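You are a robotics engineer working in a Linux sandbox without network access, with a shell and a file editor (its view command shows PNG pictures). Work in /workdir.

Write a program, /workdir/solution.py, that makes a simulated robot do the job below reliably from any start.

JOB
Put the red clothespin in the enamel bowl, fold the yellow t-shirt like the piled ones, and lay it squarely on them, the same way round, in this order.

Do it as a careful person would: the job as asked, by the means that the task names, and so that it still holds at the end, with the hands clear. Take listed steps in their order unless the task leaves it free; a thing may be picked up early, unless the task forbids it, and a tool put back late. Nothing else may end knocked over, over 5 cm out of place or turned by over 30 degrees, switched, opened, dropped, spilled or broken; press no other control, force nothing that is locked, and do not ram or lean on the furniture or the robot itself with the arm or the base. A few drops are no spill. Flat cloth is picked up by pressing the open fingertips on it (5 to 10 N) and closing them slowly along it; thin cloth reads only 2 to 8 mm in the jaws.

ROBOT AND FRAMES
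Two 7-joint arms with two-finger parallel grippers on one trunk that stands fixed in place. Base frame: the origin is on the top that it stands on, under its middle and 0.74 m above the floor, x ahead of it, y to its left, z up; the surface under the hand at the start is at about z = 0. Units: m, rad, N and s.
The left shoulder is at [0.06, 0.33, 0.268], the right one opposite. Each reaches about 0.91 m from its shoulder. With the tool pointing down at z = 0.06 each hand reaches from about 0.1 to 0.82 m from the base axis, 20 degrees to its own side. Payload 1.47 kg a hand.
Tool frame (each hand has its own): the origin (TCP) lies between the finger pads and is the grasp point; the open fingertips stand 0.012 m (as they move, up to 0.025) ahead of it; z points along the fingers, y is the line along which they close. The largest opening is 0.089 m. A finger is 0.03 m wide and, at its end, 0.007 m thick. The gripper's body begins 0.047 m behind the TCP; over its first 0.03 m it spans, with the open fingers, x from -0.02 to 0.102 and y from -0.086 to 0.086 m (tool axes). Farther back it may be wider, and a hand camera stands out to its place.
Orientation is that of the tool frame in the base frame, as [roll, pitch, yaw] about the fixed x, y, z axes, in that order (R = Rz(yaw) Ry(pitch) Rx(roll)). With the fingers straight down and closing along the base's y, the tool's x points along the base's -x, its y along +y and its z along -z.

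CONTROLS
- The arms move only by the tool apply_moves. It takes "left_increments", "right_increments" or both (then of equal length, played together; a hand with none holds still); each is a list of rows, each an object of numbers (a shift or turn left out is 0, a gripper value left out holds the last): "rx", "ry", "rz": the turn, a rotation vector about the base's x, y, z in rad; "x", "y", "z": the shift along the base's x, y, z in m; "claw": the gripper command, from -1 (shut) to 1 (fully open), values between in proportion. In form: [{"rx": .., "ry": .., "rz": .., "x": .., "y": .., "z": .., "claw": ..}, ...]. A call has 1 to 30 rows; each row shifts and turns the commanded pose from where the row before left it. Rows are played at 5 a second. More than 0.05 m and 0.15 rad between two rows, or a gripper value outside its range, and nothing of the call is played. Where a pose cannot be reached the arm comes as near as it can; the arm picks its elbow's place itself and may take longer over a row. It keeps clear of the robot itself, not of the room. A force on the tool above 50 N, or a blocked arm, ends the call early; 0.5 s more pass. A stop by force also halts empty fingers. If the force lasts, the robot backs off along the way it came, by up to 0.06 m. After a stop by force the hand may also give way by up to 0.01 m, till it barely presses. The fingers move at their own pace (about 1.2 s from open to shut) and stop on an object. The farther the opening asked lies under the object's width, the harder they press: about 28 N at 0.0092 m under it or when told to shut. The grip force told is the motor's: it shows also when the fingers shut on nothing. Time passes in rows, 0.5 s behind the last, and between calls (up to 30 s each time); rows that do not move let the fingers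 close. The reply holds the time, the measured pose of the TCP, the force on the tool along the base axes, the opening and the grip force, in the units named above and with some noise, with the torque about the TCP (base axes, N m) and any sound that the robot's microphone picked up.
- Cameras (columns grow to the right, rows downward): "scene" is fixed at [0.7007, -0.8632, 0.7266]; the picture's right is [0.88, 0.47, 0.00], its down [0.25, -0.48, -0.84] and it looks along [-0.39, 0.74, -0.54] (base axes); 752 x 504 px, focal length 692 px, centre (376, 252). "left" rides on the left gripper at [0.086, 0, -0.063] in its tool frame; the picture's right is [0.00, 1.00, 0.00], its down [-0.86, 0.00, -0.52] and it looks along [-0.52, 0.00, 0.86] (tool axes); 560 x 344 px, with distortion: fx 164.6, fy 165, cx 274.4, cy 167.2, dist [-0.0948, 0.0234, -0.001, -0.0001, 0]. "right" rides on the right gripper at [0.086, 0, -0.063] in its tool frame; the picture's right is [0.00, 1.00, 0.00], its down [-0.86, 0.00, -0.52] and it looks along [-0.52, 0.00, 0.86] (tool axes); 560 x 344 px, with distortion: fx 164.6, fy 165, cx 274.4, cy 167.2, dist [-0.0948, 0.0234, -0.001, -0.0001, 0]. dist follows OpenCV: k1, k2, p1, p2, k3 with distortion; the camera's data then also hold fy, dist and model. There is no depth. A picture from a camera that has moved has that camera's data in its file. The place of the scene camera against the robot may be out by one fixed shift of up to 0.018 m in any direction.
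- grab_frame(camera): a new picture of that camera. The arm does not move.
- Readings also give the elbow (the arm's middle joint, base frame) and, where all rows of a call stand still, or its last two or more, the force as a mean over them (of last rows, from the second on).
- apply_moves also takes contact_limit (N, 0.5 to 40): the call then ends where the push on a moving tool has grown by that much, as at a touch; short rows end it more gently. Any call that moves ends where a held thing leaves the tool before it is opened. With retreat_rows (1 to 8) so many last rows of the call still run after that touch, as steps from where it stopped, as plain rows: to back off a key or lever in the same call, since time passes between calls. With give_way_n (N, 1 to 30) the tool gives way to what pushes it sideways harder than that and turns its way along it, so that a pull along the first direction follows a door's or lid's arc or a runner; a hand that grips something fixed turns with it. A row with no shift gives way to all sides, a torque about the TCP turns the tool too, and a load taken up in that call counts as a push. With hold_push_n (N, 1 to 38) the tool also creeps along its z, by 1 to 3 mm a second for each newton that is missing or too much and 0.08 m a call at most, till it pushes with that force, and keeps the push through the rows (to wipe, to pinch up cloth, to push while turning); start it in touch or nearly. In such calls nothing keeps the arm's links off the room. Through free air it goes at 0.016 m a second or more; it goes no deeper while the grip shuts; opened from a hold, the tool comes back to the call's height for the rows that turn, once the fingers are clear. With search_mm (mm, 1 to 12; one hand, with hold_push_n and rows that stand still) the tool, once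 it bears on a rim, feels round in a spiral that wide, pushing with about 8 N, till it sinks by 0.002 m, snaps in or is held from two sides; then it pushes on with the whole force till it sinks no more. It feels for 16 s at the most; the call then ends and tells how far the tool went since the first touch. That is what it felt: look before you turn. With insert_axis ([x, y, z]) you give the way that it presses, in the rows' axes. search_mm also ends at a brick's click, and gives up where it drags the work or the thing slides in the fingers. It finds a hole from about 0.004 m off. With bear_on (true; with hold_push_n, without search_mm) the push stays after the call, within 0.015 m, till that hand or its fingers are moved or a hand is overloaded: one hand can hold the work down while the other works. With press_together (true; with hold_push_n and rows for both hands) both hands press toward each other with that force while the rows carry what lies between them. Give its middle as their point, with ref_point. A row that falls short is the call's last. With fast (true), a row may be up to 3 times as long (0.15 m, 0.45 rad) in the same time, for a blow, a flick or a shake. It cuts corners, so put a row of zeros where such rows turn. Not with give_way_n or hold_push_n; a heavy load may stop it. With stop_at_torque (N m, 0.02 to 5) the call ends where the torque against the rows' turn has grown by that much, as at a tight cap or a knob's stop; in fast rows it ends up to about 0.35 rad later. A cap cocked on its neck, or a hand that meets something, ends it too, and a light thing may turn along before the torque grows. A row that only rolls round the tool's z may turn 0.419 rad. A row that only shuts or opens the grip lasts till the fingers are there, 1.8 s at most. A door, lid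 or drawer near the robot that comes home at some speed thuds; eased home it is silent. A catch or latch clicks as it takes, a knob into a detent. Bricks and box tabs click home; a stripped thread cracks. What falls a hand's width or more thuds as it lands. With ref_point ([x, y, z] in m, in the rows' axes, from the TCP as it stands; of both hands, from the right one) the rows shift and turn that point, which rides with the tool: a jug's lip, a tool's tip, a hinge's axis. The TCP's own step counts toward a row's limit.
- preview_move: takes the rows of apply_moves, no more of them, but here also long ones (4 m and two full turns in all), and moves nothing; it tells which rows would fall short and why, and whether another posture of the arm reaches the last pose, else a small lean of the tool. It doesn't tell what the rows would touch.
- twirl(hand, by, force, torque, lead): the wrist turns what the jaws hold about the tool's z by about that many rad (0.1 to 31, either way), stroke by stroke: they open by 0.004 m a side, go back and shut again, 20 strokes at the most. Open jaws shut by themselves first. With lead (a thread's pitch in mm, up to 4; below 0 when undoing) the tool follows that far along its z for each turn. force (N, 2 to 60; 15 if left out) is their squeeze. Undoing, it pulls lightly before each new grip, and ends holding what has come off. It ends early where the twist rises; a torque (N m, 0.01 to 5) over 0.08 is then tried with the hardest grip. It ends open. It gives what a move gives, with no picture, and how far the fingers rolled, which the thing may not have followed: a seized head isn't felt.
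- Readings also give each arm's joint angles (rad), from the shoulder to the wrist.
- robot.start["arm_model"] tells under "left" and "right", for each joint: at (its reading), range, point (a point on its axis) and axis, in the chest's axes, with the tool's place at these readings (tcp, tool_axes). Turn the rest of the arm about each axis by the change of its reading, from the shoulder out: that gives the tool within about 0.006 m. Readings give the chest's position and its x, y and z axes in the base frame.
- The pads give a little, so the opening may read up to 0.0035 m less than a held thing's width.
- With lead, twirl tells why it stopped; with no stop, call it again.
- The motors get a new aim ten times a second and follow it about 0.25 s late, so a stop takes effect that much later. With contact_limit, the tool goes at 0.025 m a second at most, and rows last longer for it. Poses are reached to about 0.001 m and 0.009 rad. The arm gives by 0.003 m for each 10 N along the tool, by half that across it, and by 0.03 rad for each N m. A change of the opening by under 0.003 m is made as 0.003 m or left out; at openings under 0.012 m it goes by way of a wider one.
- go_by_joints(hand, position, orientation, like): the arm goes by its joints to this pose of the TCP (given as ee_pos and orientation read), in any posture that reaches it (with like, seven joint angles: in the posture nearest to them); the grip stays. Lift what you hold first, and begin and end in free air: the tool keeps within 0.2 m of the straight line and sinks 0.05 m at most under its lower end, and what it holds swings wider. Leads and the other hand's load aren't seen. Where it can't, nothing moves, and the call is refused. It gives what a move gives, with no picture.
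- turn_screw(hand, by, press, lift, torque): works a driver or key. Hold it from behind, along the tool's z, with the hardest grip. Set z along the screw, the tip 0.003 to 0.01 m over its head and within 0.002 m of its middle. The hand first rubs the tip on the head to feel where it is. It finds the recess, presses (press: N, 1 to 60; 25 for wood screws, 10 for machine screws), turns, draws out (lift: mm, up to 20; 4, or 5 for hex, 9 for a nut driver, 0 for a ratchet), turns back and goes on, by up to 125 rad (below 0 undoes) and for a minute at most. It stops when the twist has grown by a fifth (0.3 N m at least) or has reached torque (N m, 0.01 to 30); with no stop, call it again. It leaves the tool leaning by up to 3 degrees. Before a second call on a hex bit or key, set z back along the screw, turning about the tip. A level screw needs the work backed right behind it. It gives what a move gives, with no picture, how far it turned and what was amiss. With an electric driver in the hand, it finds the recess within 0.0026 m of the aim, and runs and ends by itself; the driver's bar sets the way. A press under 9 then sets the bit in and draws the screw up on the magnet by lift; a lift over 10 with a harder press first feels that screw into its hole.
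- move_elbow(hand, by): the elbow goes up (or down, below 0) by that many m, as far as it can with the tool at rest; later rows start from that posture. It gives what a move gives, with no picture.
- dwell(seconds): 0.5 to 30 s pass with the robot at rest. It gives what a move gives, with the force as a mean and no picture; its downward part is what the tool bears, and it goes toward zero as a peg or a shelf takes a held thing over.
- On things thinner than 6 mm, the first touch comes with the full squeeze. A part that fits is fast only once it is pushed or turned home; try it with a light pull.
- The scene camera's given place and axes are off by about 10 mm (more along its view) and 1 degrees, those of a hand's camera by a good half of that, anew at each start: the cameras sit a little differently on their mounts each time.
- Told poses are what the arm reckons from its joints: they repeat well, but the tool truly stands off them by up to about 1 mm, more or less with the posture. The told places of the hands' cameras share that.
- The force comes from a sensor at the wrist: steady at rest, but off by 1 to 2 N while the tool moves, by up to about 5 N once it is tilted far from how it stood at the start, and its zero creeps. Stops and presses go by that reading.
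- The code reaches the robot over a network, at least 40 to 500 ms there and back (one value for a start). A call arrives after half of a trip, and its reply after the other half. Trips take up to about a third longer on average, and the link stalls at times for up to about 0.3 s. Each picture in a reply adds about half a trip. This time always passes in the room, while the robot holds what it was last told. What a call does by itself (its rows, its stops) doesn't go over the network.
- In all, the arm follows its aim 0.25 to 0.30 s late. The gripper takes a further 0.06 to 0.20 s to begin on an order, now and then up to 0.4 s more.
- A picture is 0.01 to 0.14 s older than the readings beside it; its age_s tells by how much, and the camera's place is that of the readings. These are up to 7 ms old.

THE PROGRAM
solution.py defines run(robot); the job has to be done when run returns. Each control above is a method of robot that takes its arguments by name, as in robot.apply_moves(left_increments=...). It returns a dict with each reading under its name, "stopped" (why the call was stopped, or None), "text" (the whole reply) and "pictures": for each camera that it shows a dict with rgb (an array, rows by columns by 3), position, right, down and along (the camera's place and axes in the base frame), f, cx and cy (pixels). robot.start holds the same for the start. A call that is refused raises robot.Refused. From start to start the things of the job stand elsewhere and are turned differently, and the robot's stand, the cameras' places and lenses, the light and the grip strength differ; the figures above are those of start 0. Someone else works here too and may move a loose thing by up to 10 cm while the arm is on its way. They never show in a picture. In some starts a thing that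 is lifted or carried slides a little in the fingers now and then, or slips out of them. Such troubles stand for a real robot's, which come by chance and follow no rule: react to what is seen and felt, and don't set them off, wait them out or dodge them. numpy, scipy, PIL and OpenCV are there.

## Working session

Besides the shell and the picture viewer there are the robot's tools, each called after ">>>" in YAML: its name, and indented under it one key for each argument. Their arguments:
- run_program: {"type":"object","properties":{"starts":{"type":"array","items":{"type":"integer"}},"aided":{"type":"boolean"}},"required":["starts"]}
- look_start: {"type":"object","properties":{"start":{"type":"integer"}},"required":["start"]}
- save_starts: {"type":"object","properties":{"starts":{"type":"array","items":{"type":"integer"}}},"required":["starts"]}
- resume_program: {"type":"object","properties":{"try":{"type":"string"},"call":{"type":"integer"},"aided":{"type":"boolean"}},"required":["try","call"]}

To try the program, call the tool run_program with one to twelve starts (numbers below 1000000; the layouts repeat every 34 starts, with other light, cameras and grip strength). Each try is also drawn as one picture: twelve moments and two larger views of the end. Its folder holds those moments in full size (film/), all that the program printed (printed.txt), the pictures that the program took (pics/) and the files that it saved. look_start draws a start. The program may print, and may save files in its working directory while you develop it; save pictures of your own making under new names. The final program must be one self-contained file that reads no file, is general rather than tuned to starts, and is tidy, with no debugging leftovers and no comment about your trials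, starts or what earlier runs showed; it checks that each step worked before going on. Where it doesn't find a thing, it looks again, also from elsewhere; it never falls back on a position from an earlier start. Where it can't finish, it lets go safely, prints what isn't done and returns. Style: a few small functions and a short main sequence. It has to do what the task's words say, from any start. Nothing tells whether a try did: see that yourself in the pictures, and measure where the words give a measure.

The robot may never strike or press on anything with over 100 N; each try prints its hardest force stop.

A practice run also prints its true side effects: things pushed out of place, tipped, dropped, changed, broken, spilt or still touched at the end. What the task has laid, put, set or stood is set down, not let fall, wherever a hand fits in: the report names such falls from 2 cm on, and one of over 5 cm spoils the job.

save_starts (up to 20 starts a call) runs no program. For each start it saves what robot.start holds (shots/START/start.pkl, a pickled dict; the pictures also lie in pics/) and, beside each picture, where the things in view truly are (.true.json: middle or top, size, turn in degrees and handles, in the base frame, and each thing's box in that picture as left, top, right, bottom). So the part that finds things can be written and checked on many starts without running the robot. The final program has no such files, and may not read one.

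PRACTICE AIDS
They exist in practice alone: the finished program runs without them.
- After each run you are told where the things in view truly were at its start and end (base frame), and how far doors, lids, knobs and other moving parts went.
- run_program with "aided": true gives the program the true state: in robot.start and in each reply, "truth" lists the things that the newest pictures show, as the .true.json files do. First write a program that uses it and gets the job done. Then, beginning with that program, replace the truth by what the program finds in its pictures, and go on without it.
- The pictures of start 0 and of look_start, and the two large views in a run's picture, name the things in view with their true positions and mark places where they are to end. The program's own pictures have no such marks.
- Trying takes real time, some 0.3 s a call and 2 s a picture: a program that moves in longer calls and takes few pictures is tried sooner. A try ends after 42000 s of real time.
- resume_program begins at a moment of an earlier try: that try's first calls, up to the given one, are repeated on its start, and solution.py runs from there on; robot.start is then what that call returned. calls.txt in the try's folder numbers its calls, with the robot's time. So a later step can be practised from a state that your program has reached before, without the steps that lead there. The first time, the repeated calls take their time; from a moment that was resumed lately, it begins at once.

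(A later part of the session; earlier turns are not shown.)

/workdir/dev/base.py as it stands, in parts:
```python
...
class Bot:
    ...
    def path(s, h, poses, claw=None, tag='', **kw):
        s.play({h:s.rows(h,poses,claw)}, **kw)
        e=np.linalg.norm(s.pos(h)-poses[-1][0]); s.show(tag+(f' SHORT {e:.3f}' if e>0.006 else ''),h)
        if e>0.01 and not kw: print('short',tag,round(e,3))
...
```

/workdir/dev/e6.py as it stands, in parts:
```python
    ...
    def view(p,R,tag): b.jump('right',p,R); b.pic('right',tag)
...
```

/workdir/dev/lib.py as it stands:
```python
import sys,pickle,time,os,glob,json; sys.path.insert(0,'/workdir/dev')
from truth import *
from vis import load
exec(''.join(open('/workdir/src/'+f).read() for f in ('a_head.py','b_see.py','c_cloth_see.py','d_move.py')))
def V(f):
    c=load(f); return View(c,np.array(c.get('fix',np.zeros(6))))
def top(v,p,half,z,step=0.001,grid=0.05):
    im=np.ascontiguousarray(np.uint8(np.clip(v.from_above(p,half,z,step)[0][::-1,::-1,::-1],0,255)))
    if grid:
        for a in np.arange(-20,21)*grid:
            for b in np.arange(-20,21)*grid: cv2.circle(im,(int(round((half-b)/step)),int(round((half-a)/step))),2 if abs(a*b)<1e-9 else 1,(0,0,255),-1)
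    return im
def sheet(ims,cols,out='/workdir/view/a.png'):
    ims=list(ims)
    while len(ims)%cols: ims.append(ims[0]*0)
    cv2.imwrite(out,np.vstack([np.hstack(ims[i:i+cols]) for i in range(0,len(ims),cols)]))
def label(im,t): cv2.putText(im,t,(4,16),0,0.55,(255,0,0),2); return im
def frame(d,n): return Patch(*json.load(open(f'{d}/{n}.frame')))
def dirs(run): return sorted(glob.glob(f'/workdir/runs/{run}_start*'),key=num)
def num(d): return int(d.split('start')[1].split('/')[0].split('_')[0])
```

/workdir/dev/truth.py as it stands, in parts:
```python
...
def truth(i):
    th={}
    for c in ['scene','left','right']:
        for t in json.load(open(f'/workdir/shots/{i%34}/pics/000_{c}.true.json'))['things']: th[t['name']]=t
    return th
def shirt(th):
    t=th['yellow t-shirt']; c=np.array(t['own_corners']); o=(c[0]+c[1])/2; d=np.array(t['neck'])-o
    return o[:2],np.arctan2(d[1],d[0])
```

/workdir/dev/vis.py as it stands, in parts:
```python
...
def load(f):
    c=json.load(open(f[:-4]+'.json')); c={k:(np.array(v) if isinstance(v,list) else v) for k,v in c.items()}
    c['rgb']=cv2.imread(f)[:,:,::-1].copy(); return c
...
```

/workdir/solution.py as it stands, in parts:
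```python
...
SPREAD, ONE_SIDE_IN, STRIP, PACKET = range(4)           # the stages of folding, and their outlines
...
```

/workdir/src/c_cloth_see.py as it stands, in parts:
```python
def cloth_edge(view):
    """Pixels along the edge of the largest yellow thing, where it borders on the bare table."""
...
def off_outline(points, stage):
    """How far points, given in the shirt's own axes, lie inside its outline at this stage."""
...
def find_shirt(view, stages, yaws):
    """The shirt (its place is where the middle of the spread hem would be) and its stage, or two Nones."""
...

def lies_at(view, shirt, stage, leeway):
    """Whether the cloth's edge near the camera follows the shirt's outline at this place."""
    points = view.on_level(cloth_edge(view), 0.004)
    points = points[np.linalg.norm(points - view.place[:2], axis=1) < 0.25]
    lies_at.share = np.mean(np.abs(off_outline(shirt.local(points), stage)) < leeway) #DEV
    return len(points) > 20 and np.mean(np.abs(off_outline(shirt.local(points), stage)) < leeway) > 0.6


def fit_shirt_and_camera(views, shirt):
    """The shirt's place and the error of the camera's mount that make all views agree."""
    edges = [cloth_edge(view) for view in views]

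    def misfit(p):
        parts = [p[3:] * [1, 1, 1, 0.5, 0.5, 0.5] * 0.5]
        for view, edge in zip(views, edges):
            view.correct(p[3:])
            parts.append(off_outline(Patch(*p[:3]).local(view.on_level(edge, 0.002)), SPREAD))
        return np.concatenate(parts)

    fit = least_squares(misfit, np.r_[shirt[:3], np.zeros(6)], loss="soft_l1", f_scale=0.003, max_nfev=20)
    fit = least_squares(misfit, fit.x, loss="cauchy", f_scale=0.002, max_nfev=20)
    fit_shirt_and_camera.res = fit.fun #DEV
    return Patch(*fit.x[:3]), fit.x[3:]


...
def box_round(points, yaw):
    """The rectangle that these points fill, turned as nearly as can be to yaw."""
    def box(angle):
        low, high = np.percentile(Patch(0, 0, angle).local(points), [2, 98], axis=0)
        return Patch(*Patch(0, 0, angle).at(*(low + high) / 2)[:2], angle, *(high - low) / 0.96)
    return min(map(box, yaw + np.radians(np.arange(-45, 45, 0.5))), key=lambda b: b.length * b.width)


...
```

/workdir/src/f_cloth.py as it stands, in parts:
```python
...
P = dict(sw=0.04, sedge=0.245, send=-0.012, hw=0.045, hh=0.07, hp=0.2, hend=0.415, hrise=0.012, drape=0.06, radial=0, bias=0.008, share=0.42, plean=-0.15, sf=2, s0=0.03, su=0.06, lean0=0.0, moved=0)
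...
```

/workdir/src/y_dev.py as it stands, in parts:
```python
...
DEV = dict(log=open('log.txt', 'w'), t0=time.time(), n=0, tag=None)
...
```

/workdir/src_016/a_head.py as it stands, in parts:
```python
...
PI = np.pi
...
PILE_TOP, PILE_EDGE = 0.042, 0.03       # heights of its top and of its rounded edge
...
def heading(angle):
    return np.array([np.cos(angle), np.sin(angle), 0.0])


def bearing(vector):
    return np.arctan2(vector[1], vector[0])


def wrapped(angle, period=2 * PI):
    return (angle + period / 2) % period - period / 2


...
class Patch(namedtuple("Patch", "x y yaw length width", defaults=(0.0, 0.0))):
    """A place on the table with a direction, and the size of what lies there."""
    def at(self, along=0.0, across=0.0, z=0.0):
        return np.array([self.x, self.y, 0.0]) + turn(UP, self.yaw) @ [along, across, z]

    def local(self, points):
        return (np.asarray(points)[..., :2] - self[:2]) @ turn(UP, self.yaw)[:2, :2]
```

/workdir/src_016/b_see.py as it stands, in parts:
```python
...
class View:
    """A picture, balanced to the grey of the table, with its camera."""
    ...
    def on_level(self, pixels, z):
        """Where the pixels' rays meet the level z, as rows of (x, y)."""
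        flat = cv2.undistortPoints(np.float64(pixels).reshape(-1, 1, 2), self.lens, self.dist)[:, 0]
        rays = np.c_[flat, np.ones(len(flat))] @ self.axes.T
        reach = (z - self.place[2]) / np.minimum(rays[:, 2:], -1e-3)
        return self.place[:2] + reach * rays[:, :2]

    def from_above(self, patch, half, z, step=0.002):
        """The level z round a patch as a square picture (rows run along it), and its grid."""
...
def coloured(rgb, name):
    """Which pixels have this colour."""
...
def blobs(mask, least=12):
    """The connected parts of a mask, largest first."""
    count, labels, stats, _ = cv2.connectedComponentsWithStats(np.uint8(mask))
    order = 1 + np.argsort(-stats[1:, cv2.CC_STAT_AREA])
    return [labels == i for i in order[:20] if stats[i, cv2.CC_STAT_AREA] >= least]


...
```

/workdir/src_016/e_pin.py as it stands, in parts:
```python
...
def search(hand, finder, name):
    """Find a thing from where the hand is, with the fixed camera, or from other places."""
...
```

View /workdir/view/a.png

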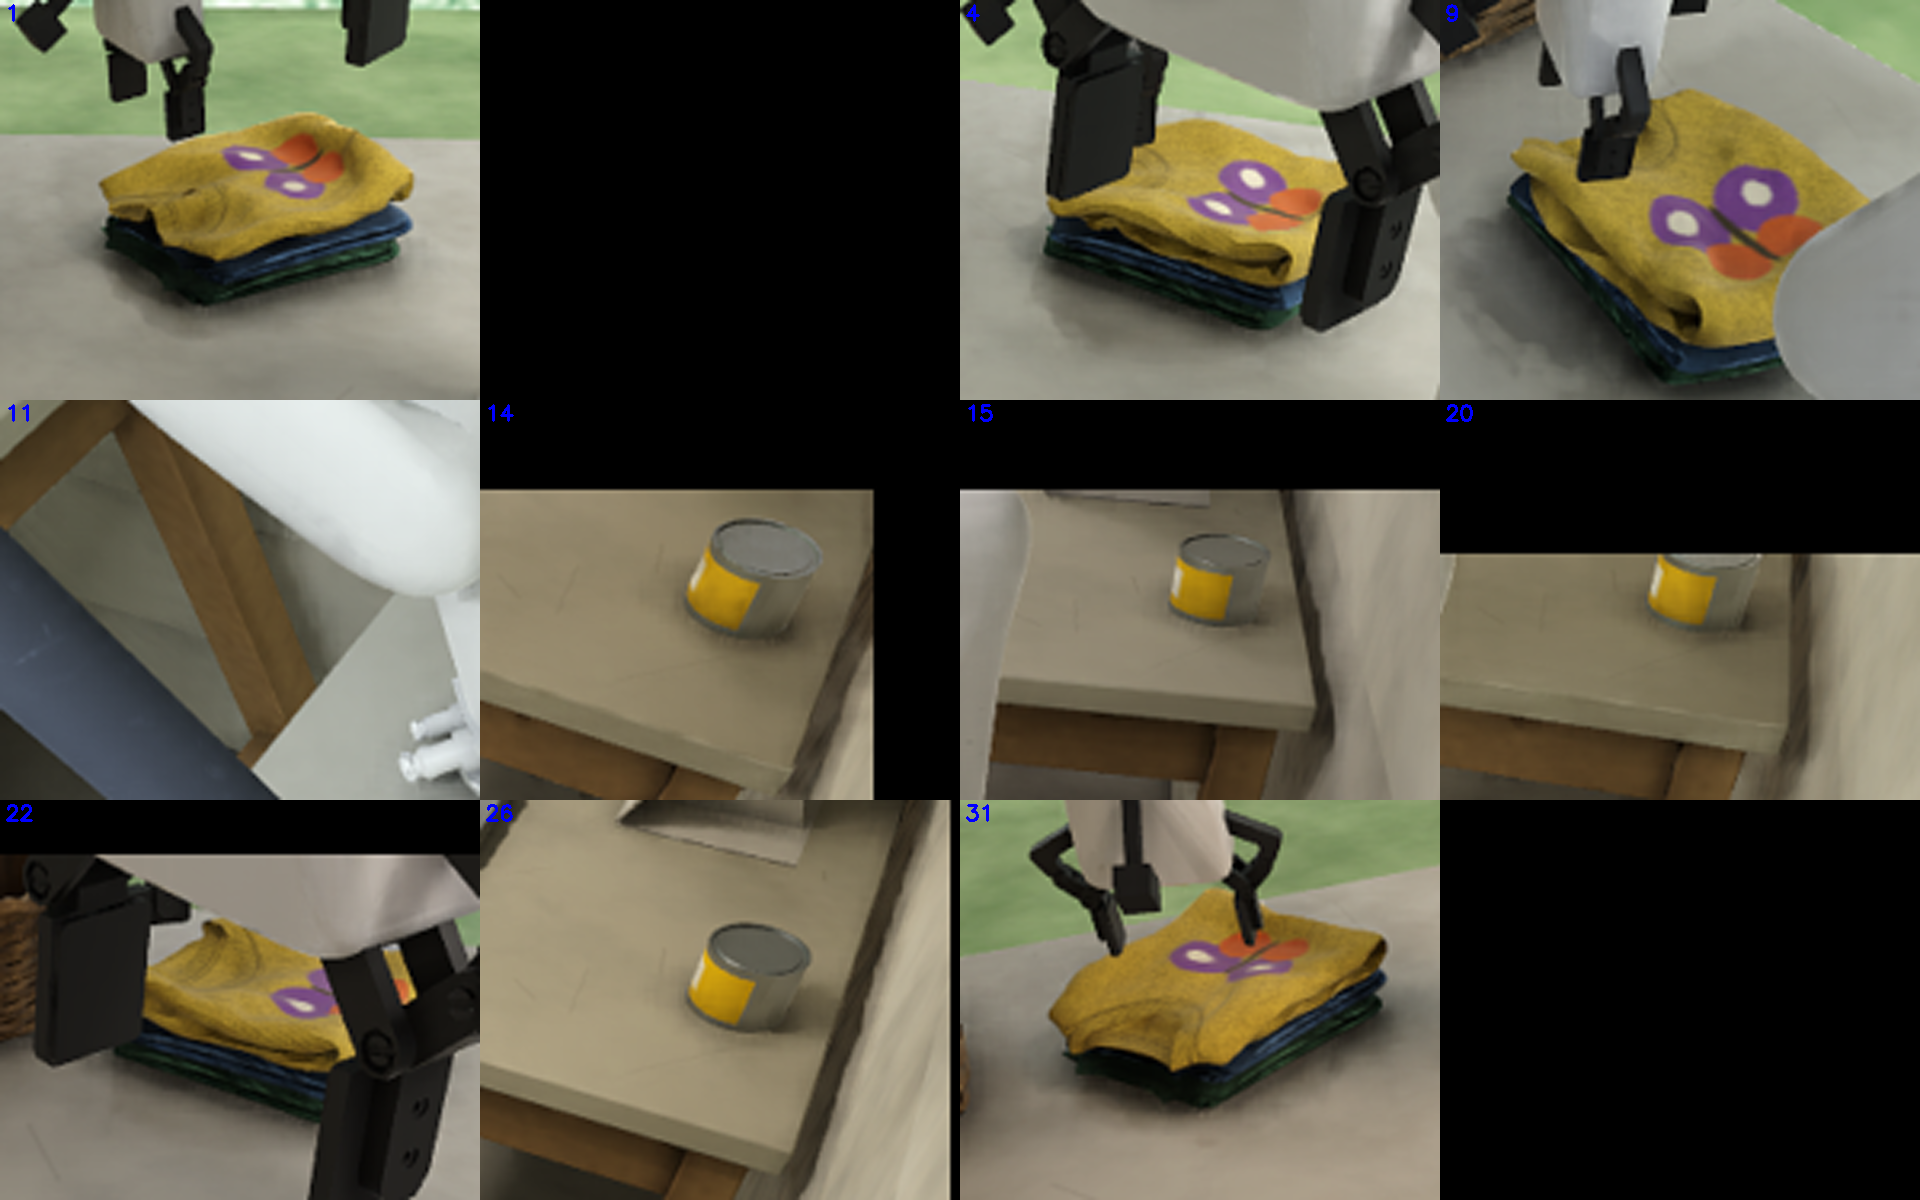

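```bash
cd /workdir && cat > dev/t_hover.py <<'E'
exec(open('/workdir/dev/lib.py').read())
import re
ims=[]
for d in dirs(sys.argv[1]):
    last=None; out=[]
    for line in open(d+'/log.txt'):
        if line.startswith('stage') and 'P(' in line:
            st=int(line.split()[1]); sh=Patch(*map(float,re.search(r'P\(([^)]*)\)',line).group(1).split()))
        if line.startswith('pic'): last=line.split()[1]
        if line.startswith(('still','MOVED')):
            v=V(f'{d}/{last}.png'); r=[]
            for du,dv in [(0,0),(.03,0),(-.03,0),(0,.03),(0,-.03)]:
                lies_at(v,Patch(*sh.at(du,dv)[:2],sh.yaw),st,0.015); r.append(lies_at.share)
            out.append('%d: %s'%(st,' '.join('%3d'%(100*x) for x in r)))
            if r[0]<0.85:
                im=cv2.imread(f'{d}/{last}.png'); e=cloth_edge(v); p=v.on_level(e,0.004); o=off_outline(sh.local(p),st); near=np.linalg.norm(p-v.place[:2],axis=1)<.25
                for q,oo,n in zip(e,o,near):
                    if n: cv2.circle(im,(int(q[0]),int(q[1])),1,(0,255,0) if abs(oo)<.015 else (0,0,255),-1)
                ims.append(label(im,f'{num(d)} {last}'))
    print(num(d),' | '.join(out))
sheet(ims,2)
E
python3 dev/t_hover.py 017
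```

```text
1 0: 100  34  16  69  47 | 1: 100  21  18  67  55 | 2: 100  70  75  26  26 | 3:  92  53  43  48  41
2 0: 100  26  16  70  47 | 1: 100  20  20  42  70 | 2: 100  67  74  29  28 | 3:  91  49  43  49  42
4 0: 100  35  17  70  43 | 1: 100  21  27  66  54 | 2: 100  69  76  27  26 | 3:  89  48  42  49  43
9 0: 100  30  16  54  68 | 1: 100  21  20  63  56 | 2: 100  70  76  26  27 | 3:  89  49  41  49  44
11 0: 100  36  17  68  47 | 1: 100  21  26  36  64 | 2: 100  75  81  20  21 | 3:  90  50  41  48  43
14 0: 100  20  15  71  51 | 1: 100  21  15  26  71 | 2: 100  70  75  26  26 | 3:  80  45  37  49  48
15 0: 100  33  21  61  39 | 1: 100  42  22  58  43 | 2: 100  70  76  26  26 | 3:  95  53  42  44  42
20 0: 100  24  15  58  61 | 1: 100  25  15  45  66 | 2: 100  59  67  36  36 | 3:  86  49  40  47  43
22 0: 100  32  15  71  51 | 1: 100  21  24  39  69 | 2: 100  71  77  25  25 | 3:  93  49  51  40  47
24 0: 100  33  16  67  50 | 1: 100  20  22  54  60 | 2:  86  60  58  28  45
26 0: 100  20  30  31  66 | 1: 100  38  16  23  68 | 2:  71  46  43  27  59 | 3:  72  47  32  44  51
31 0: 100  32  15  67  55 | 1: 100  19  24  36  69 | 2: 100  71  76  26  26 | 3:  64  36  41  41  39
```

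View /workdir/view/a.png

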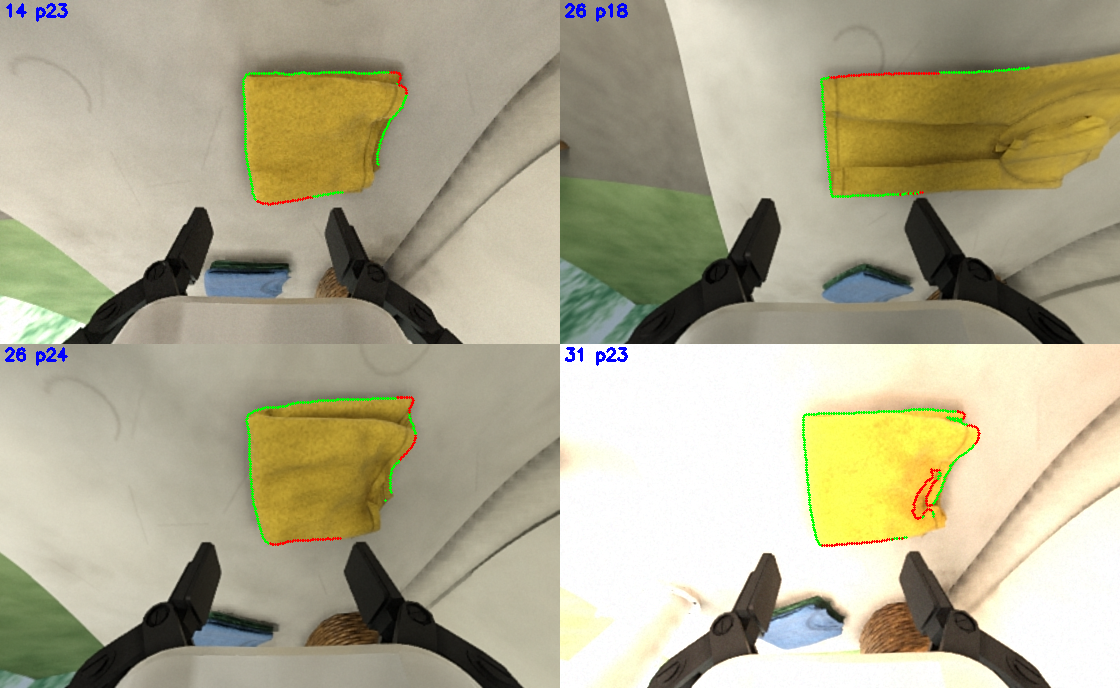

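```bash
cd /workdir && cat dev/truth.py | head -30; cat > dev/t_frames.py <<'E'
exec(open('/workdir/dev/lib.py').read())
import re
for d in dirs(sys.argv[1]):
    k=num(d)%34
    t=None
    for f in glob.glob(f'/workdir/shots/{k}/pics/*.true.json')+glob.glob(f'/workdir/shots/{k}/*.true.json'):
        j=json.load(open(f))
        for th in (j if isinstance(j,list) else j.get('things',[])):
            if 'yellow' in th.get('name',''): t=th
    if t is None: print(k,'no truth'); continue
    key=[x for x in t if 'corners' in x][0]; c=np.array(t[key]); hem=(c[0]+c[1])/2; T=Patch(*hem[:2],bearing(c[0]-c[1])+PI/2)
    out=[]
    for n in ['shirt','s0','s1','s2']:
        F=frame(d,n); out.append('%s %4.0f %4.0f %4.1f'%(n,*1000*T.local(F[:2]),np.degrees(wrapped(F.yaw-T.yaw))))
    print('%2d'%num(d),' | '.join(out), np.round(np.array(json.load(open(d+'/s0.json'))['fix'])*1000).astype(int))
E
python3 dev/t_frames.py 017
```

```text
import json,numpy as np
def truth(i):
    th={}
    for c in ['scene','left','right']:
        for t in json.load(open(f'/workdir/shots/{i%34}/pics/000_{c}.true.json'))['things']: th[t['name']]=t
    return th
def shirt(th):
    t=th['yellow t-shirt']; c=np.array(t['own_corners']); o=(c[0]+c[1])/2; d=np.array(t['neck'])-o
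    return o[:2],np.arctan2(d[1],d[0])
 1 shirt -164  220 -103.6 | s0 -163  220 -103.7 | s1 -172  223 -102.4 | s2 -171  222 -102.7 [ 1  3 -1 -9 -2  0]
 2 shirt -161  217 -103.9 | s0 -160  217 -104.1 | s1 -165  219 -103.2 | s2 -165  217 -102.8 [-2  5 -5  1  6  2]
 4 shirt -165  218 -103.1 | s0 -165  219 -103.1 | s1 -171  221 -102.0 | s2 -173  219 -101.1 [  3  -1   2 -13  -5  -2]
 9 shirt -160  218 -104.1 | s0 -160  217 -104.2 | s1 -171  222 -102.5 | s2 -169  219 -102.8 [ 3  4 -7  3  0  0]
11 shirt -162  218 -103.6 | s0 -162  218 -103.6 | s1 -169  222 -102.3 | s2 -170  219 -101.7 [ 4 -2  7 -2 -7  1]
14 shirt -161  219 -104.1 | s0 -161  219 -104.1 | s1 -164  221 -103.6 | s2 -160  218 -103.9 [  7  -7 -14 -12  -5   1]
15 shirt -160  218 -104.0 | s0 -160  218 -104.0 | s1 -165  220 -103.1 | s2 -166  219 -102.4 [ 1  8 13 10 -8  0]
20 shirt -161  217 -104.1 | s0 -161  217 -104.0 | s1 -166  220 -103.4 | s2 -164  218 -103.4 [ 4 -7 13 11  0  6]
22 shirt -161  217 -103.9 | s0 -161  217 -103.9 | s1 -165  220 -103.0 | s2 -168  218 -102.3 [  7  -9  -5   0 -15   6]
24 shirt   -0   -0 -180.0 | s0   -0   -0 -180.0 | s1    0    5 -179.1 | s2   -2    4 -178.8 [-4  4 -1 -5 -5 -1]
26 shirt -150  216 -106.9 | s0 -149  216 -107.0 | s1 -156  219 -106.4 | s2 -154  216 -106.8 [-3  3 -1 -5 -1 50]
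31 shirt -161  217 -103.7 | s0 -161  218 -103.7 | s1 -169  222 -102.4 | s2 -168  219 -102.6 [  2  -6  -5  -9 -12   7]
```

```bash
cd /workdir && cat > dev/t_frames.py <<'E'
exec(open('/workdir/dev/lib.py').read())
for run in sys.argv[1:]:
  for d in dirs(run):
    o,a=shirt(truth(num(d))); T=Patch(*o,a)
    out=[]
    for n in ['shirt','s0','s1','s2']:
        if not os.path.exists(f'{d}/{n}.frame'): continue
        F=frame(d,n); out.append('%s %4.0f %4.0f %4.1f'%(n,*1000*T.local(F[:2]),np.degrees(wrapped(F.yaw-T.yaw))))
    print('%2d'%num(d),' | '.join(out), np.round(np.array(json.load(open(d+'/pile.json' if os.path.exists(d+'/pile.json') else d+'/s0.json'))['fix'])*1000).astype(int))
E
python3 dev/t_frames.py 017 016; grep -n -m3 -B8 '^layout' runs/017_start26/log.txt | cut -c1-200
```

```text
 1 shirt   -0   -2  0.4 | s0   -1   -2  0.3 | s1   -2  -11  1.6 | s2   -0   -9  1.3 [ 1  3 -1 -9 -2  0]
 2 shirt    2    1  0.1 | s0    1    2 -0.0 | s1    0   -4  0.8 | s2    3   -3  1.2 [-2  5 -5  1  6  2]
 4 shirt    1   -3  0.7 | s0    1   -3  0.7 | s1   -0   -9  1.8 | s2    2  -11  2.7 [  3  -1   2 -13  -5  -2]
 9 shirt    0    1 -0.1 | s0    1    2 -0.2 | s1   -1  -10  1.5 | s2    1   -7  1.2 [ 3  4 -7  3  0  0]
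11 shirt    0    0  0.2 | s0    0   -0  0.3 | s1   -2   -8  1.6 | s2    1   -8  2.2 [ 4 -2  7 -2 -7  1]
14 shirt   -1    1 -0.2 | s0   -1    1 -0.2 | s1   -2   -3  0.3 | s2   -1    2 -0.0 [  7  -7 -14 -12  -5   1]
15 shirt   -0    1 -0.2 | s0   -0    1 -0.2 | s1   -1   -3  0.7 | s2    0   -4  1.4 [ 1  8 13 10 -8  0]
20 shirt    1    1 -0.1 | s0    1    1 -0.1 | s1   -0   -4  0.5 | s2    1   -2  0.5 [ 4 -7 13 11  0  6]
22 shirt    1    1 -0.0 | s0    1    1  0.0 | s1   -0   -4  0.9 | s2    2   -6  1.6 [  7  -9  -5   0 -15   6]
24 shirt    0    0  0.0 | s0    0    0  0.0 | s1   -0   -5  0.9 | s2    2   -4  1.2 [-4  4 -1 -5 -5 -1]
26 shirt   -1   12 -3.0 | s0   -1   12 -3.0 | s1   -2    6 -2.5 | s2    0    8 -2.9 [-3  3 -1 -5 -1 50]
31 shirt    1    1  0.1 | s0    0    1  0.1 | s1   -1   -8  1.4 | s2    1   -6  1.2 [  2  -6  -5  -9 -12   7]
 0 shirt    0    1 -0.2 [ 1  1 11 -6 -2  6]
 3 shirt   -1    0 -0.0 [ 8 -2 -9  4 -8  1]
 5 shirt   -1   -1  0.3 [  7   2  -7 -13  -4  -9]
 6 shirt   -0    1  0.1 [ 5 -3 14 -6  9 -3]
 8 shirt   -1   -0  0.0 [ 1 -3 -8 -5  0 -1]
10 shirt    0    0  0.0 [  2   2 -11  -3  -5   7]
12 shirt    1    2 -0.6 [ 6 -3 -3  1 -3  8]
15 shirt   -0    1 -0.1 [ 1  8 13 10 -8 -2]
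17 shirt    0   -3  0.6 [  8  -2  -8   2   6 -16]
25 shirt   -1    1 -0.1 [ 5 -2 -2 -2 -6 -7]
26 shirt    1   27 -6.5 [ -4   2  -1  -6   0 112]
32 shirt   -1    0  0.3 [ 3 -1  9  4 -7 -9]
26-check P(0.328 0.214 1.836 0.083 0.019) P(0.322 0.200 -2.834 0.000 0.000)
27-[34.6 140] L fly tip=[0.25 0.2  0.42] z=[ 0.  0. -1.] f=[-0.1, -0.2, 0.0] gap=0.0889 g=0.0 q=[ 0.6 -0.7 -0.   2.  -0.   1.8 -1.6] 
28-[36.3 146] R fly tip=[ 0.411 -0.206  0.301] z=[ 0.16  0.49 -0.86] f=[-0.2, -0.4, 0.2] gap=0.0889 g=0.0 q=[ 0.  -0.6 -0.   2.4  0.6  1.2 -1.4] 
29-pic p10 right
30-[39.0 156] R fly tip=[ 0.453 -0.191  0.26 ] z=[-0.44  0.27 -0.86] f=[0.2, 0.1, -0.2] gap=0.0889 g=0.1 q=[ 0.1  0.2  0.   1.7  0.3  1.7 -2.5] 
31-pic p11 right
32-[41.7 164] R fly tip=[ 0.414 -0.201  0.26 ] z=[ 0.27  0.44 -0.86] f=[0.1, -0.2, -0.3] gap=0.0889 g=0.0 q=[ 0.1 -0.7 -0.   2.6  0.5  0.9 -1.2] 
33-pic p12 right
34:layout 26 {'radial': 1, 'hp': 0.0, 'sf': 3}
```

```bash
cd /workdir && cp -r src src_017 && python3 - <<'E'
import re
p='src/c_cloth_see.py'; s=open(p).read()
s=s.replace("parts = [p[3:] * [1, 1, 1, 0.5, 0.5, 0.5] * 0.5]","parts = [np.tile(p[3:] * [0.17, 0.17, 0.17, 0.1, 0.1, 0.1], 100)]      # the error is likely small")
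old=s[s.index('def lies_at'):s.index('def fit_shirt_and_camera')]
new='''def lies_at(view, shirt, stage, leeway):
    """Whether the cloth's edge near the camera follows the shirt's outline better here than some way off."""
    points = view.on_level(cloth_edge(view), 0.006)
    points = shirt.local(points[np.linalg.norm(points - view.place[:2], axis=1) < 0.25])
    shifts = [leeway * far * heading(way * PI / 4)[:2] for far in (2.5, 4.5, 6.5) for way in range(8)]
    here, *elsewhere = [np.sum(np.abs(off_outline(points - shift, stage)) < leeway) for shift in [0] + shifts]
    lies_at.share = here / max(1, len(points)), max(elsewhere) / max(1, len(points)) #DEV
    return here > max(20, 0.4 * len(points), *elsewhere)


'''
s=s.replace(old,new)
open(p,'w').write(s)
E
cat > dev/t_cal.py <<'E'
exec(open('/workdir/dev/lib.py').read())
for run in sys.argv[1:]:
  for d in dirs(run):
    o,a=shirt(truth(num(d))); T=Patch(*o,a); pics=[]
    for line in open(d+'/log.txt'):
        if line.startswith('pic'): pics.append(line.split()[1])
        if line.startswith('layout'): break
    views=[View(load(f'{d}/{p}.png')) for p in pics[-3:]]
    s=find_shirt(views[0],[SPREAD],np.arange(16)*PI/8)[0]
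    t=time.time(); ok=[(lies_at(v,s,SPREAD,0.03),np.round(lies_at.share,2).tolist()) for v in views]; t=time.time()-t
    F,fix=fit_shirt_and_camera(views,s)
    print('%2d %4.0f %4.0f %4.1f'%(num(d),*1000*T.local(F[:2]),np.degrees(wrapped(F.yaw-T.yaw))),np.round(fix*1000).astype(int),ok,round(t,2))
E
python3 dev/t_cal.py 017; sed -i 's/r.append(lies_at.share)/r.append(float(lies_at(v,Patch(*sh.at(du,dv)[:2],sh.yaw),st,0.015)) if du or dv else lies_at.share[0]-lies_at.share[1])/; s/if r\[0\]<0.85/if r[0]<0.1/; s/^sheet(ims,2)//; s/(\.03,0),(-\.03,0),(0,\.03),(0,-\.03)/(.03,0),(-.1,0),(0,.03),(0,-.07)/' dev/t_hover.py; python3 dev/t_hover.py 017
```

```text
 1   -0   -2  0.4 [ 1  3 -1 -7 -1  0] [(np.True_, [1.0, 0.47]), (np.True_, [1.0, 0.48]), (np.True_, [1.0, 0.59])] 0.49
 2    2    1  0.2 [-1  5 -5 -1  4  1] [(np.True_, [1.0, 0.55]), (np.True_, [1.0, 0.49]), (np.True_, [1.0, 0.52])] 0.48
 4    1   -3  0.6 [ 2  1  2 -9 -2  0] [(np.True_, [1.0, 0.45]), (np.True_, [1.0, 0.48]), (np.True_, [1.0, 0.54])] 0.49
 9    0    1 -0.1 [ 3  3 -7  1  1  0] [(np.True_, [1.0, 0.44]), (np.True_, [1.0, 0.47]), (np.True_, [1.0, 0.53])] 0.48
11    0   -0  0.3 [ 3 -1  7 -1 -3  0] [(np.True_, [1.0, 0.46]), (np.True_, [1.0, 0.47]), (np.True_, [1.0, 0.47])] 0.48
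14   -1    1 -0.2 [  5  -4 -14  -5  -1   1] [(np.True_, [1.0, 0.44]), (np.True_, [1.0, 0.53]), (np.True_, [1.0, 0.48])] 0.49
15   -0    1 -0.1 [ 0  6 13  5 -5 -1] [(np.True_, [1.0, 0.55]), (np.True_, [1.0, 0.54]), (np.True_, [1.0, 0.53])] 0.49
20    1    0  0.1 [ 4 -7 13 10  1  2] [(np.True_, [1.0, 0.54]), (np.True_, [1.0, 0.45]), (np.True_, [1.0, 0.51])] 0.49
22    1    1  0.1 [ 3 -8 -5  2 -8  4] [(np.True_, [1.0, 0.44]), (np.True_, [1.0, 0.44]), (np.True_, [1.0, 0.49])] 0.48
24    0    0  0.0 [-3  4 -1 -5 -5 -1] [(np.True_, [1.0, 0.46]), (np.True_, [1.0, 0.49]), (np.True_, [1.0, 0.67])] 0.47
26   -1   -0 -0.2 [-3  3 -1 -5 -2  0] [(np.True_, [1.0, 0.43]), (np.True_, [1.0, 0.49]), (np.True_, [1.0, 0.46])] 0.49
31    1   -0  0.3 [ 0 -3 -6 -4 -7  4] [(np.True_, [1.0, 0.45]), (np.True_, [1.0, 0.45]), (np.True_, [0.95, 0.48])] 0.49
1 0:  45   0   0   0   0 | 1:  49   0   0   0   0 | 2:  24   0   0   0   0 | 3:  43   0   0   0   0
2 0:  46   0   0   0   0 | 1:  43   0   0   0   0 | 2:  25   0   0   0   0 | 3:  47   0   0   0   0
4 0:  44   0   0   0   0 | 1:  52   0   0   0   0 | 2:  23   0   0   0   0 | 3:  44   0   0   0   0
9 0:  52   0   0   0   0 | 1:  49   0   0   0   0 | 2:  23   0   0   0   0 | 3:  44   0   0   0   0
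11 0:  47   0   0   0   0 | 1:  48   0   0   0   0 | 2:  18   0   0   0   0 | 3:  45   0   0   0   0
14 0:  45   0   0   0   0 | 1:  45   0   0   0   0 | 2:  24   0   0   0   0 | 3:  35   0   0   0   0
15 0:  46   0   0   0   0 | 1:  48   0   0   0   0 | 2:  23   0   0   0   0 | 3:  45   0   0   0   0
20 0:  49   0   0   0   0 | 1:  44   0   0   0   0 | 2:  31   0   0   0   0 | 3:  42   0   0   0   0
22 0:  45   0   0   0   0 | 1:  46   0   0   0   0 | 2:  22   0   0   0   0 | 3:  46   0   0   0   0
24 0:  47   0   0   0   0 | 1:  47   0   0   0   0 | 2:  26   0   0   0   0
26 0:  36   0   0   0   0 | 1:  33   0   0   0   0 | 2:   9   0   0   0   0 | 3:  32   0   0   0   0
31 0:  46   0   0   0   0 | 1:  43   0   0   0   0 | 2:  23   0   0   0   0 | 3:  23   0   0   0   0
```

```bash
cd /workdir && cat dev/mk.sh dev/mock.py; cat dev/mock_cloth.py 2>/dev/null | head -70
```

```text
cd /workdir; cat src/{a_head,b_see,c_cloth_see,d_move,e_pin,f_cloth,y_dev,v_var}.py dev/centres.py src/z_exp.py > solution.py
"kinematic stand-in for the robot, to catch errors before a slow run"
import sys,os,pickle,json,numpy as np,cv2
sys.path.insert(0,'/workdir/dev')
from truth import truth,shirt
from scipy.spatial.transform import Rotation as Rot
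os.makedirs('/tmp/mock',exist_ok=True)
src=open('/workdir/solution.py').read()
K={0:(0.77,-0.472,61),1:(0.264,-0.63,32),2:(0.758,-0.48,45),4:(0.274,-0.611,-19),7:(0.287,-0.61,5),9:(0.291,-0.481,-14),11:(0.636,-0.456,77),13:(0.664,-0.533,27),14:(0.717,-0.477,36),15:(0.719,-0.487,16),18:(0.648,-0.485,32),19:(0.267,-0.59,15),20:(0.692,-0.55,57),21:(0.237,-0.518,-5),22:(0.365,-0.719,-16),23:(0.685,-0.475,14),24:(0.2,-0.59,-11),26:(0.713,-0.526,17)}
K={**{int(k):v for k,v in json.load(open('/workdir/dev/piles.json')).items() if abs(v[2])<100},**K}
class Mock:
    class Refused(Exception): pass
    def __init__(s,i,ns):
        s.start=pickle.load(open(f'/workdir/shots/{i}/start.pkl','rb')); s.s=dict(s.start); s.ns=ns; s.arm={h:ns['Chain'](s.start,h) for h in('left','right')}; s.shut={'left':0,'right':0}
    def set(s,h,p,R,q,what):
        c,q=s.arm[h].solve(np.array(p),R,np.array(q)); x,Q,_,_=s.arm[h].forward(np.array(q)); e=np.linalg.norm(np.r_[x-p,0.3*Rot.from_matrix(R@Q.T).as_rotvec()])
        if e>0.003:
            import traceback; print('  IK',what,[f.name for f in traceback.extract_stack()[2:-2]],h,np.round(p,2),round(e,3),np.round(q,1))
        s.s[h+'_ee_pos']=list(p); s.s[h+'_orientation']=list(Rot.from_matrix(R).as_euler('xyz')); s.s[h+'_joint angles']=q
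    def apply_moves(s,**kw):
        for h in('left','right'):
            rows=kw.get(h+'_increments',[]); assert len(rows)<=30
            for r in rows:
                d=np.array([r.get(k,0) for k in 'xyz']); w=np.array([r.get('r'+k,0) for k in 'xyz']); assert np.linalg.norm(d)<=0.05 and np.linalg.norm(w)<=0.15
                s.set(h,s.s[h+'_ee_pos']+d,(Rot.from_rotvec(w)*Rot.from_euler('xyz',s.s[h+'_orientation'])).as_matrix(),s.s[h+'_joint angles'],'row'); s.s['clock']+=0.2
                if 'claw' in r: s.s[h+'_finger_gap']=max(0.008,(r['claw']+1)*0.0445)
        s.s['clock']+=0.7; return dict(s.s)
    def go_by_joints(s,hand,position,orientation,like=None):
        s.set(hand,np.array(position),Rot.from_euler('xyz',orientation).as_matrix(),like,'fly'); s.s['clock']+=3; return dict(s.s)
    def grab_frame(s,camera): return dict(pictures={camera:s.start['pictures'][camera]})
    def dwell(s,seconds): return dict(s.s)
os.chdir('/tmp/mock')
for i in map(int,sys.argv[1:]):
    ns={}; exec(src,ns); P=ns['Patch']; th=truth(i); o,y=shirt(th); m=Mock(i,ns)
    def patch(t): return P(*t['centre'][:2],np.radians(t['yaw']))
    st=dict(pin=patch(th['red clothespin'])); bowl=patch(th['enamel bowl']); S=P(*o,y); k=K.get(i); pile=P(k[0],k[1],np.radians(k[2]),0.212,0.18) if k else P(*S.at(0.1,-0.42)[:2],y,0.212,0.18)
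    f=ns['set_pin_in_bowl']
    def setpin(h): f(h); st['pin']=bowl
    ns.update(find_pin=lambda v:st['pin'],find_bowl=lambda v:bowl,set_pin_in_bowl=setpin,find_shirt=lambda v,*a:S,fit_shirt_and_camera=lambda v,s:(S,np.zeros(6)),find_pile=lambda v:pile)
    if os.path.exists('/workdir/dev/mock_cloth.py'): exec(open('/workdir/dev/mock_cloth.py').read())
    print('start',i); ns['run'](m); print('  clock',round(m.s['clock']))
def _cp(view,near,z):
    U,W=np.meshgrid(np.arange(-0.108,0.108,0.004),np.arange(-0.09,0.09,0.004)); return np.c_[U.ravel(),W.ravel()]@ns['turn'](ns['UP'],near.yaw)[:2,:2].T+near[:2]
st.update(stage=0,S=S)
def _wrap(name,after):
    f=ns[name]
    def g(*a): r=f(*a); after(*a); return r
    ns[name]=g
def _adv(*a): st['stage']+=1
def _slid(hand,strip):
    for sw in sorted(np.arange(-0.5,0.51,0.025),key=abs):
        for sh in (0,0.02,0.04,0.06):
            c=P(*(strip.at(0.447+sh)-0.447*ns['heading'](strip.yaw+sw))[:2],strip.yaw+sw)
            if ns['room_for_hem'](hand,c,0.02): st['S']=c; return
_wrap('fold_side',_adv); _wrap('fold_hem',_adv); _wrap('slide_strip',_slid)
def _fs(v,*a): return st['S'],st['stage']
def _la(*a): return True
_fs.share=_la.share=1.0
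ns.update(cloth_points=_cp,find_shirt=_fs,lies_at=_la,pile_lies_at=_la)
```

```bash
cd /workdir && grep -h STOP runs/01[567]_start*/log.txt | grep ' R ' | cut -c1-250 | head; cat > dev/t_hang.py <<'E'
exec(open('/workdir/dev/lib.py').read())
ims=[]
for run in sys.argv[1:]:
  for d in dirs(run):
    if not os.path.exists(d+'/hang.png'): continue
    v=V(d+'/hang.png'); p=frame(d,'pile')
    def out(p):
        rgb,pts=v.from_above(p,0.26,PILE_EDGE); parts=blobs(coloured(rgb,'blue'),100)
        if not parts: return -1,0
        u,w=np.abs(p.local(pts[parts[0]])).T
        return np.mean(np.maximum(u-p.length/2,w-p.width/2)>0.025),len(u)*4e-6/0.04
    o,a=out(p)
    print(run,'%2d %.2f vis %.2f'%(num(d),o,a),' 6cm',[round(100*out(p._replace(x=p.at(*0.06*heading(k*PI/2)[:2])[0],y=p.at(*0.06*heading(k*PI/2)[:2])[1]))[0]) for k in range(4)],' 10cm',[round(100*out(p._replace(x=p.at(*0.1*heading(k*PI/2)[:2])[0],y=p.at(*0.1*heading(k*PI/2)[:2])[1]))[0]) for k in range(4)])
    if run=='017': ims.append(label(cv2.resize(cv2.imread(d+'/hang.png'),None,fx=.85,fy=.85),str(num(d))))
sheet(ims,4)
E
python3 dev/t_hang.py 016 017
```

```text
016  0 0.00 vis 0.70  6cm [21, 18, 1, 22]  10cm [45, 39, 15, 45]
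016  3 0.00 vis 0.40  6cm [38, 22, 0, 15]  10cm [82, 46, 0, 36]
016  5 0.00 vis 0.78  6cm [18, 21, 2, 18]  10cm [41, 43, 23, 41]
016  6 0.00 vis 0.23  6cm [60, 24, 0, 14]  10cm [99, 48, 0, 36]
016  8 0.00 vis 0.70  6cm [22, 20, 1, 19]  10cm [47, 43, 15, 42]
016 10 0.00 vis 0.67  6cm [22, 20, 0, 18]  10cm [49, 44, 9, 40]
016 12 0.00 vis 0.54  6cm [0, 11, 27, 29]  10cm [3, 30, 62, 54]
016 15 0.00 vis 0.92  6cm [15, 18, 15, 21]  10cm [34, 41, 35, 44]
016 17 0.00 vis 0.05  6cm [84, 65, 0, 0]  10cm [100, 100, 0, 0]
016 25 0.00 vis 0.82  6cm [18, 20, 5, 19]  10cm [40, 43, 26, 42]
016 26 0.06 vis 0.87  6cm [30, 4, 9, 40]  10cm [49, 24, 28, 62]
016 32 0.00 vis 0.04  6cm [100, 19, 0, 7]  10cm [100, 45, 0, 34]
017  1 0.00 vis 0.69  6cm [21, 23, 2, 18]  10cm [46, 45, 13, 39]
017  2 0.00 vis 0.85  6cm [17, 18, 10, 22]  10cm [37, 38, 30, 47]
017  4 0.00 vis 0.76  6cm [18, 20, 2, 20]  10cm [41, 41, 22, 44]
017  9 0.00 vis 0.60  6cm [26, 24, 1, 16]  10cm [55, 47, 5, 37]
017 11 0.00 vis 0.74  6cm [19, 22, 2, 21]  10cm [42, 43, 20, 43]
017 14 0.00 vis 0.88  6cm [13, 17, 15, 23]  10cm [32, 40, 36, 46]
017 15 0.00 vis 0.77  6cm [5, 15, 20, 25]  10cm [20, 35, 44, 50]
017 20 0.00 vis 0.84  6cm [10, 16, 16, 21]  10cm [29, 38, 38, 46]
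017 22 0.00 vis 0.77  6cm [18, 21, 2, 21]  10cm [41, 43, 23, 43]
017 26 0.00 vis 0.95  6cm [18, 12, 14, 28]  10cm [36, 34, 34, 51]
017 31 0.00 vis 0.69  6cm [21, 22, 2, 21]  10cm [45, 44, 20, 44]
```

View /workdir/view/a.png

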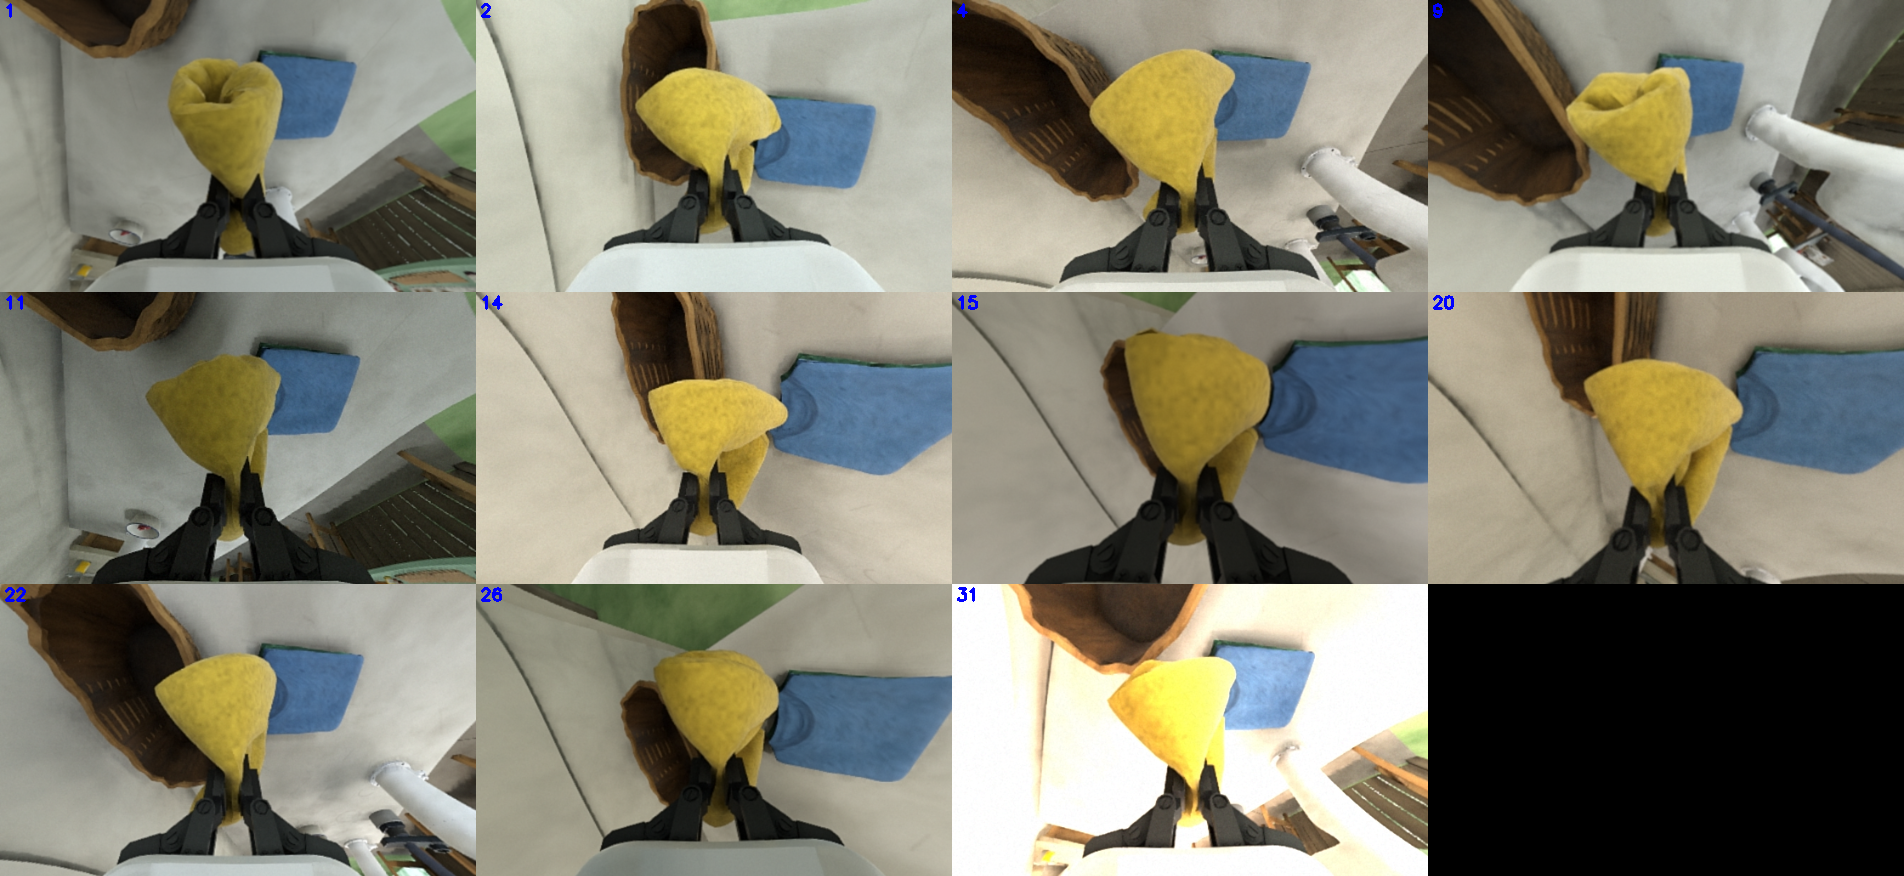

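```bash
cd /workdir && cat >> src/c_cloth_see.py <<'E'
def find_pile_again(view, pile):
    """The pile's place, from the end of it that the hanging packet leaves in sight, or None."""
    rgb, points = view.from_above(pile, 0.26, PILE_EDGE)
    parts = blobs(coloured(rgb, "blue"), 3000)
    if not parts:
        return None
    part = box_round(points[parts[0]], pile.yaw)
    at_border = np.any(rgb[cv2.dilate(np.uint8(parts[0]), np.ones((9, 9))) > 0].sum(-1) == 0)
    x, y, _ = part.at((part.length - pile.length) / (2 if at_border else -2))
    return pile._replace(x=x, y=y, yaw=part.yaw)


E
python3 - <<'E'
s=open('/workdir/src/c_cloth_see.py').read()
print(repr(s[s.index('def find_pile_again')-30:s.index('def find_pile_again')+5]))
E
cat > dev/t_hang.py <<'E'
exec(open('/workdir/dev/lib.py').read())
for run in sys.argv[1:]:
  for d in dirs(run):
    if not os.path.exists(d+'/hang.png'): continue
    v=V(d+'/hang.png'); p=frame(d,'pile'); out=[]
    for du,dv,da in [(0,0,0),(0.07,0.07,0.3),(-0.07,-0.07,-0.3)]:
        g=p._replace(x=p.at(du,dv)[0],y=p.at(du,dv)[1],yaw=p.yaw+da); q=find_pile_again(v,g)
        out.append('None' if q is None else '%4.0f %4.0f %5.1f'%(*1000*p.local(q[:2]),np.degrees(wrapped(q.yaw-p.yaw))))
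    print(run,'%2d'%num(d),' | '.join(out))
E
python3 dev/t_hang.py 016 017
```

```text
') * PI / 2)\n    return None\n\n\ndef f'
016  0   -0    1  -3.5 |   -0    1  -3.3 |   -0    1  -4.7
016  3   -4    5  10.5 |   -4    5  10.2 |   -5    5  10.3
016  5    1   -0   2.0 |    1   -1   0.2 |    1   -0   1.3
016  6 None | None | None
016  8   -1    1   0.0 |   -0    1  -1.3 |   -0    1   0.8
016 10    0    1   0.0 |   -1    2   4.7 |   -1    2   4.8
016 12   12   -1  23.0 |    7   -1  17.2 |   11   -1  22.3
016 15   -4    1   1.5 |   -3    1   1.2 |   -3    1   1.3
016 17 None | None | None
016 25   -1    1   0.0 |   -2    1  -0.8 |   -2    1  -1.7
016 26  -13   32   0.0 |  -14   32  -3.3 |  -14   33  -3.2
016 32 None | None | None
017  1   -1   -2   8.5 |   -1   -2   8.2 |   -1   -2   8.3
017  2   -0    2  -2.5 |    0    1  -1.3 |    0    2  -3.2
017  4    2    0   0.0 |    2   -1  -1.8 |    2   -1  -1.2
017  9   -6   -3  16.0 |   -3   -2   8.2 |   -6   -3  15.8
017 11    1    1   2.0 |    1    1   1.2 |    2    1   1.3
017 14   -3    2   2.0 |   -3    3   1.2 |   -3    2   1.8
017 15    1    0   6.5 |    1    0   6.2 |    1    1   6.3
017 20   -4   -0   3.5 |   -4   -0   3.2 |   -4   -0   3.3
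017 22    1    2   0.5 |    1    2   0.2 |    1    2   0.3
017 26   -3   14   0.0 |   -3   14   1.2 |   -3   14   0.8
017 31    1    1   3.5 |    0    1   2.7 |    0    1   2.8
```

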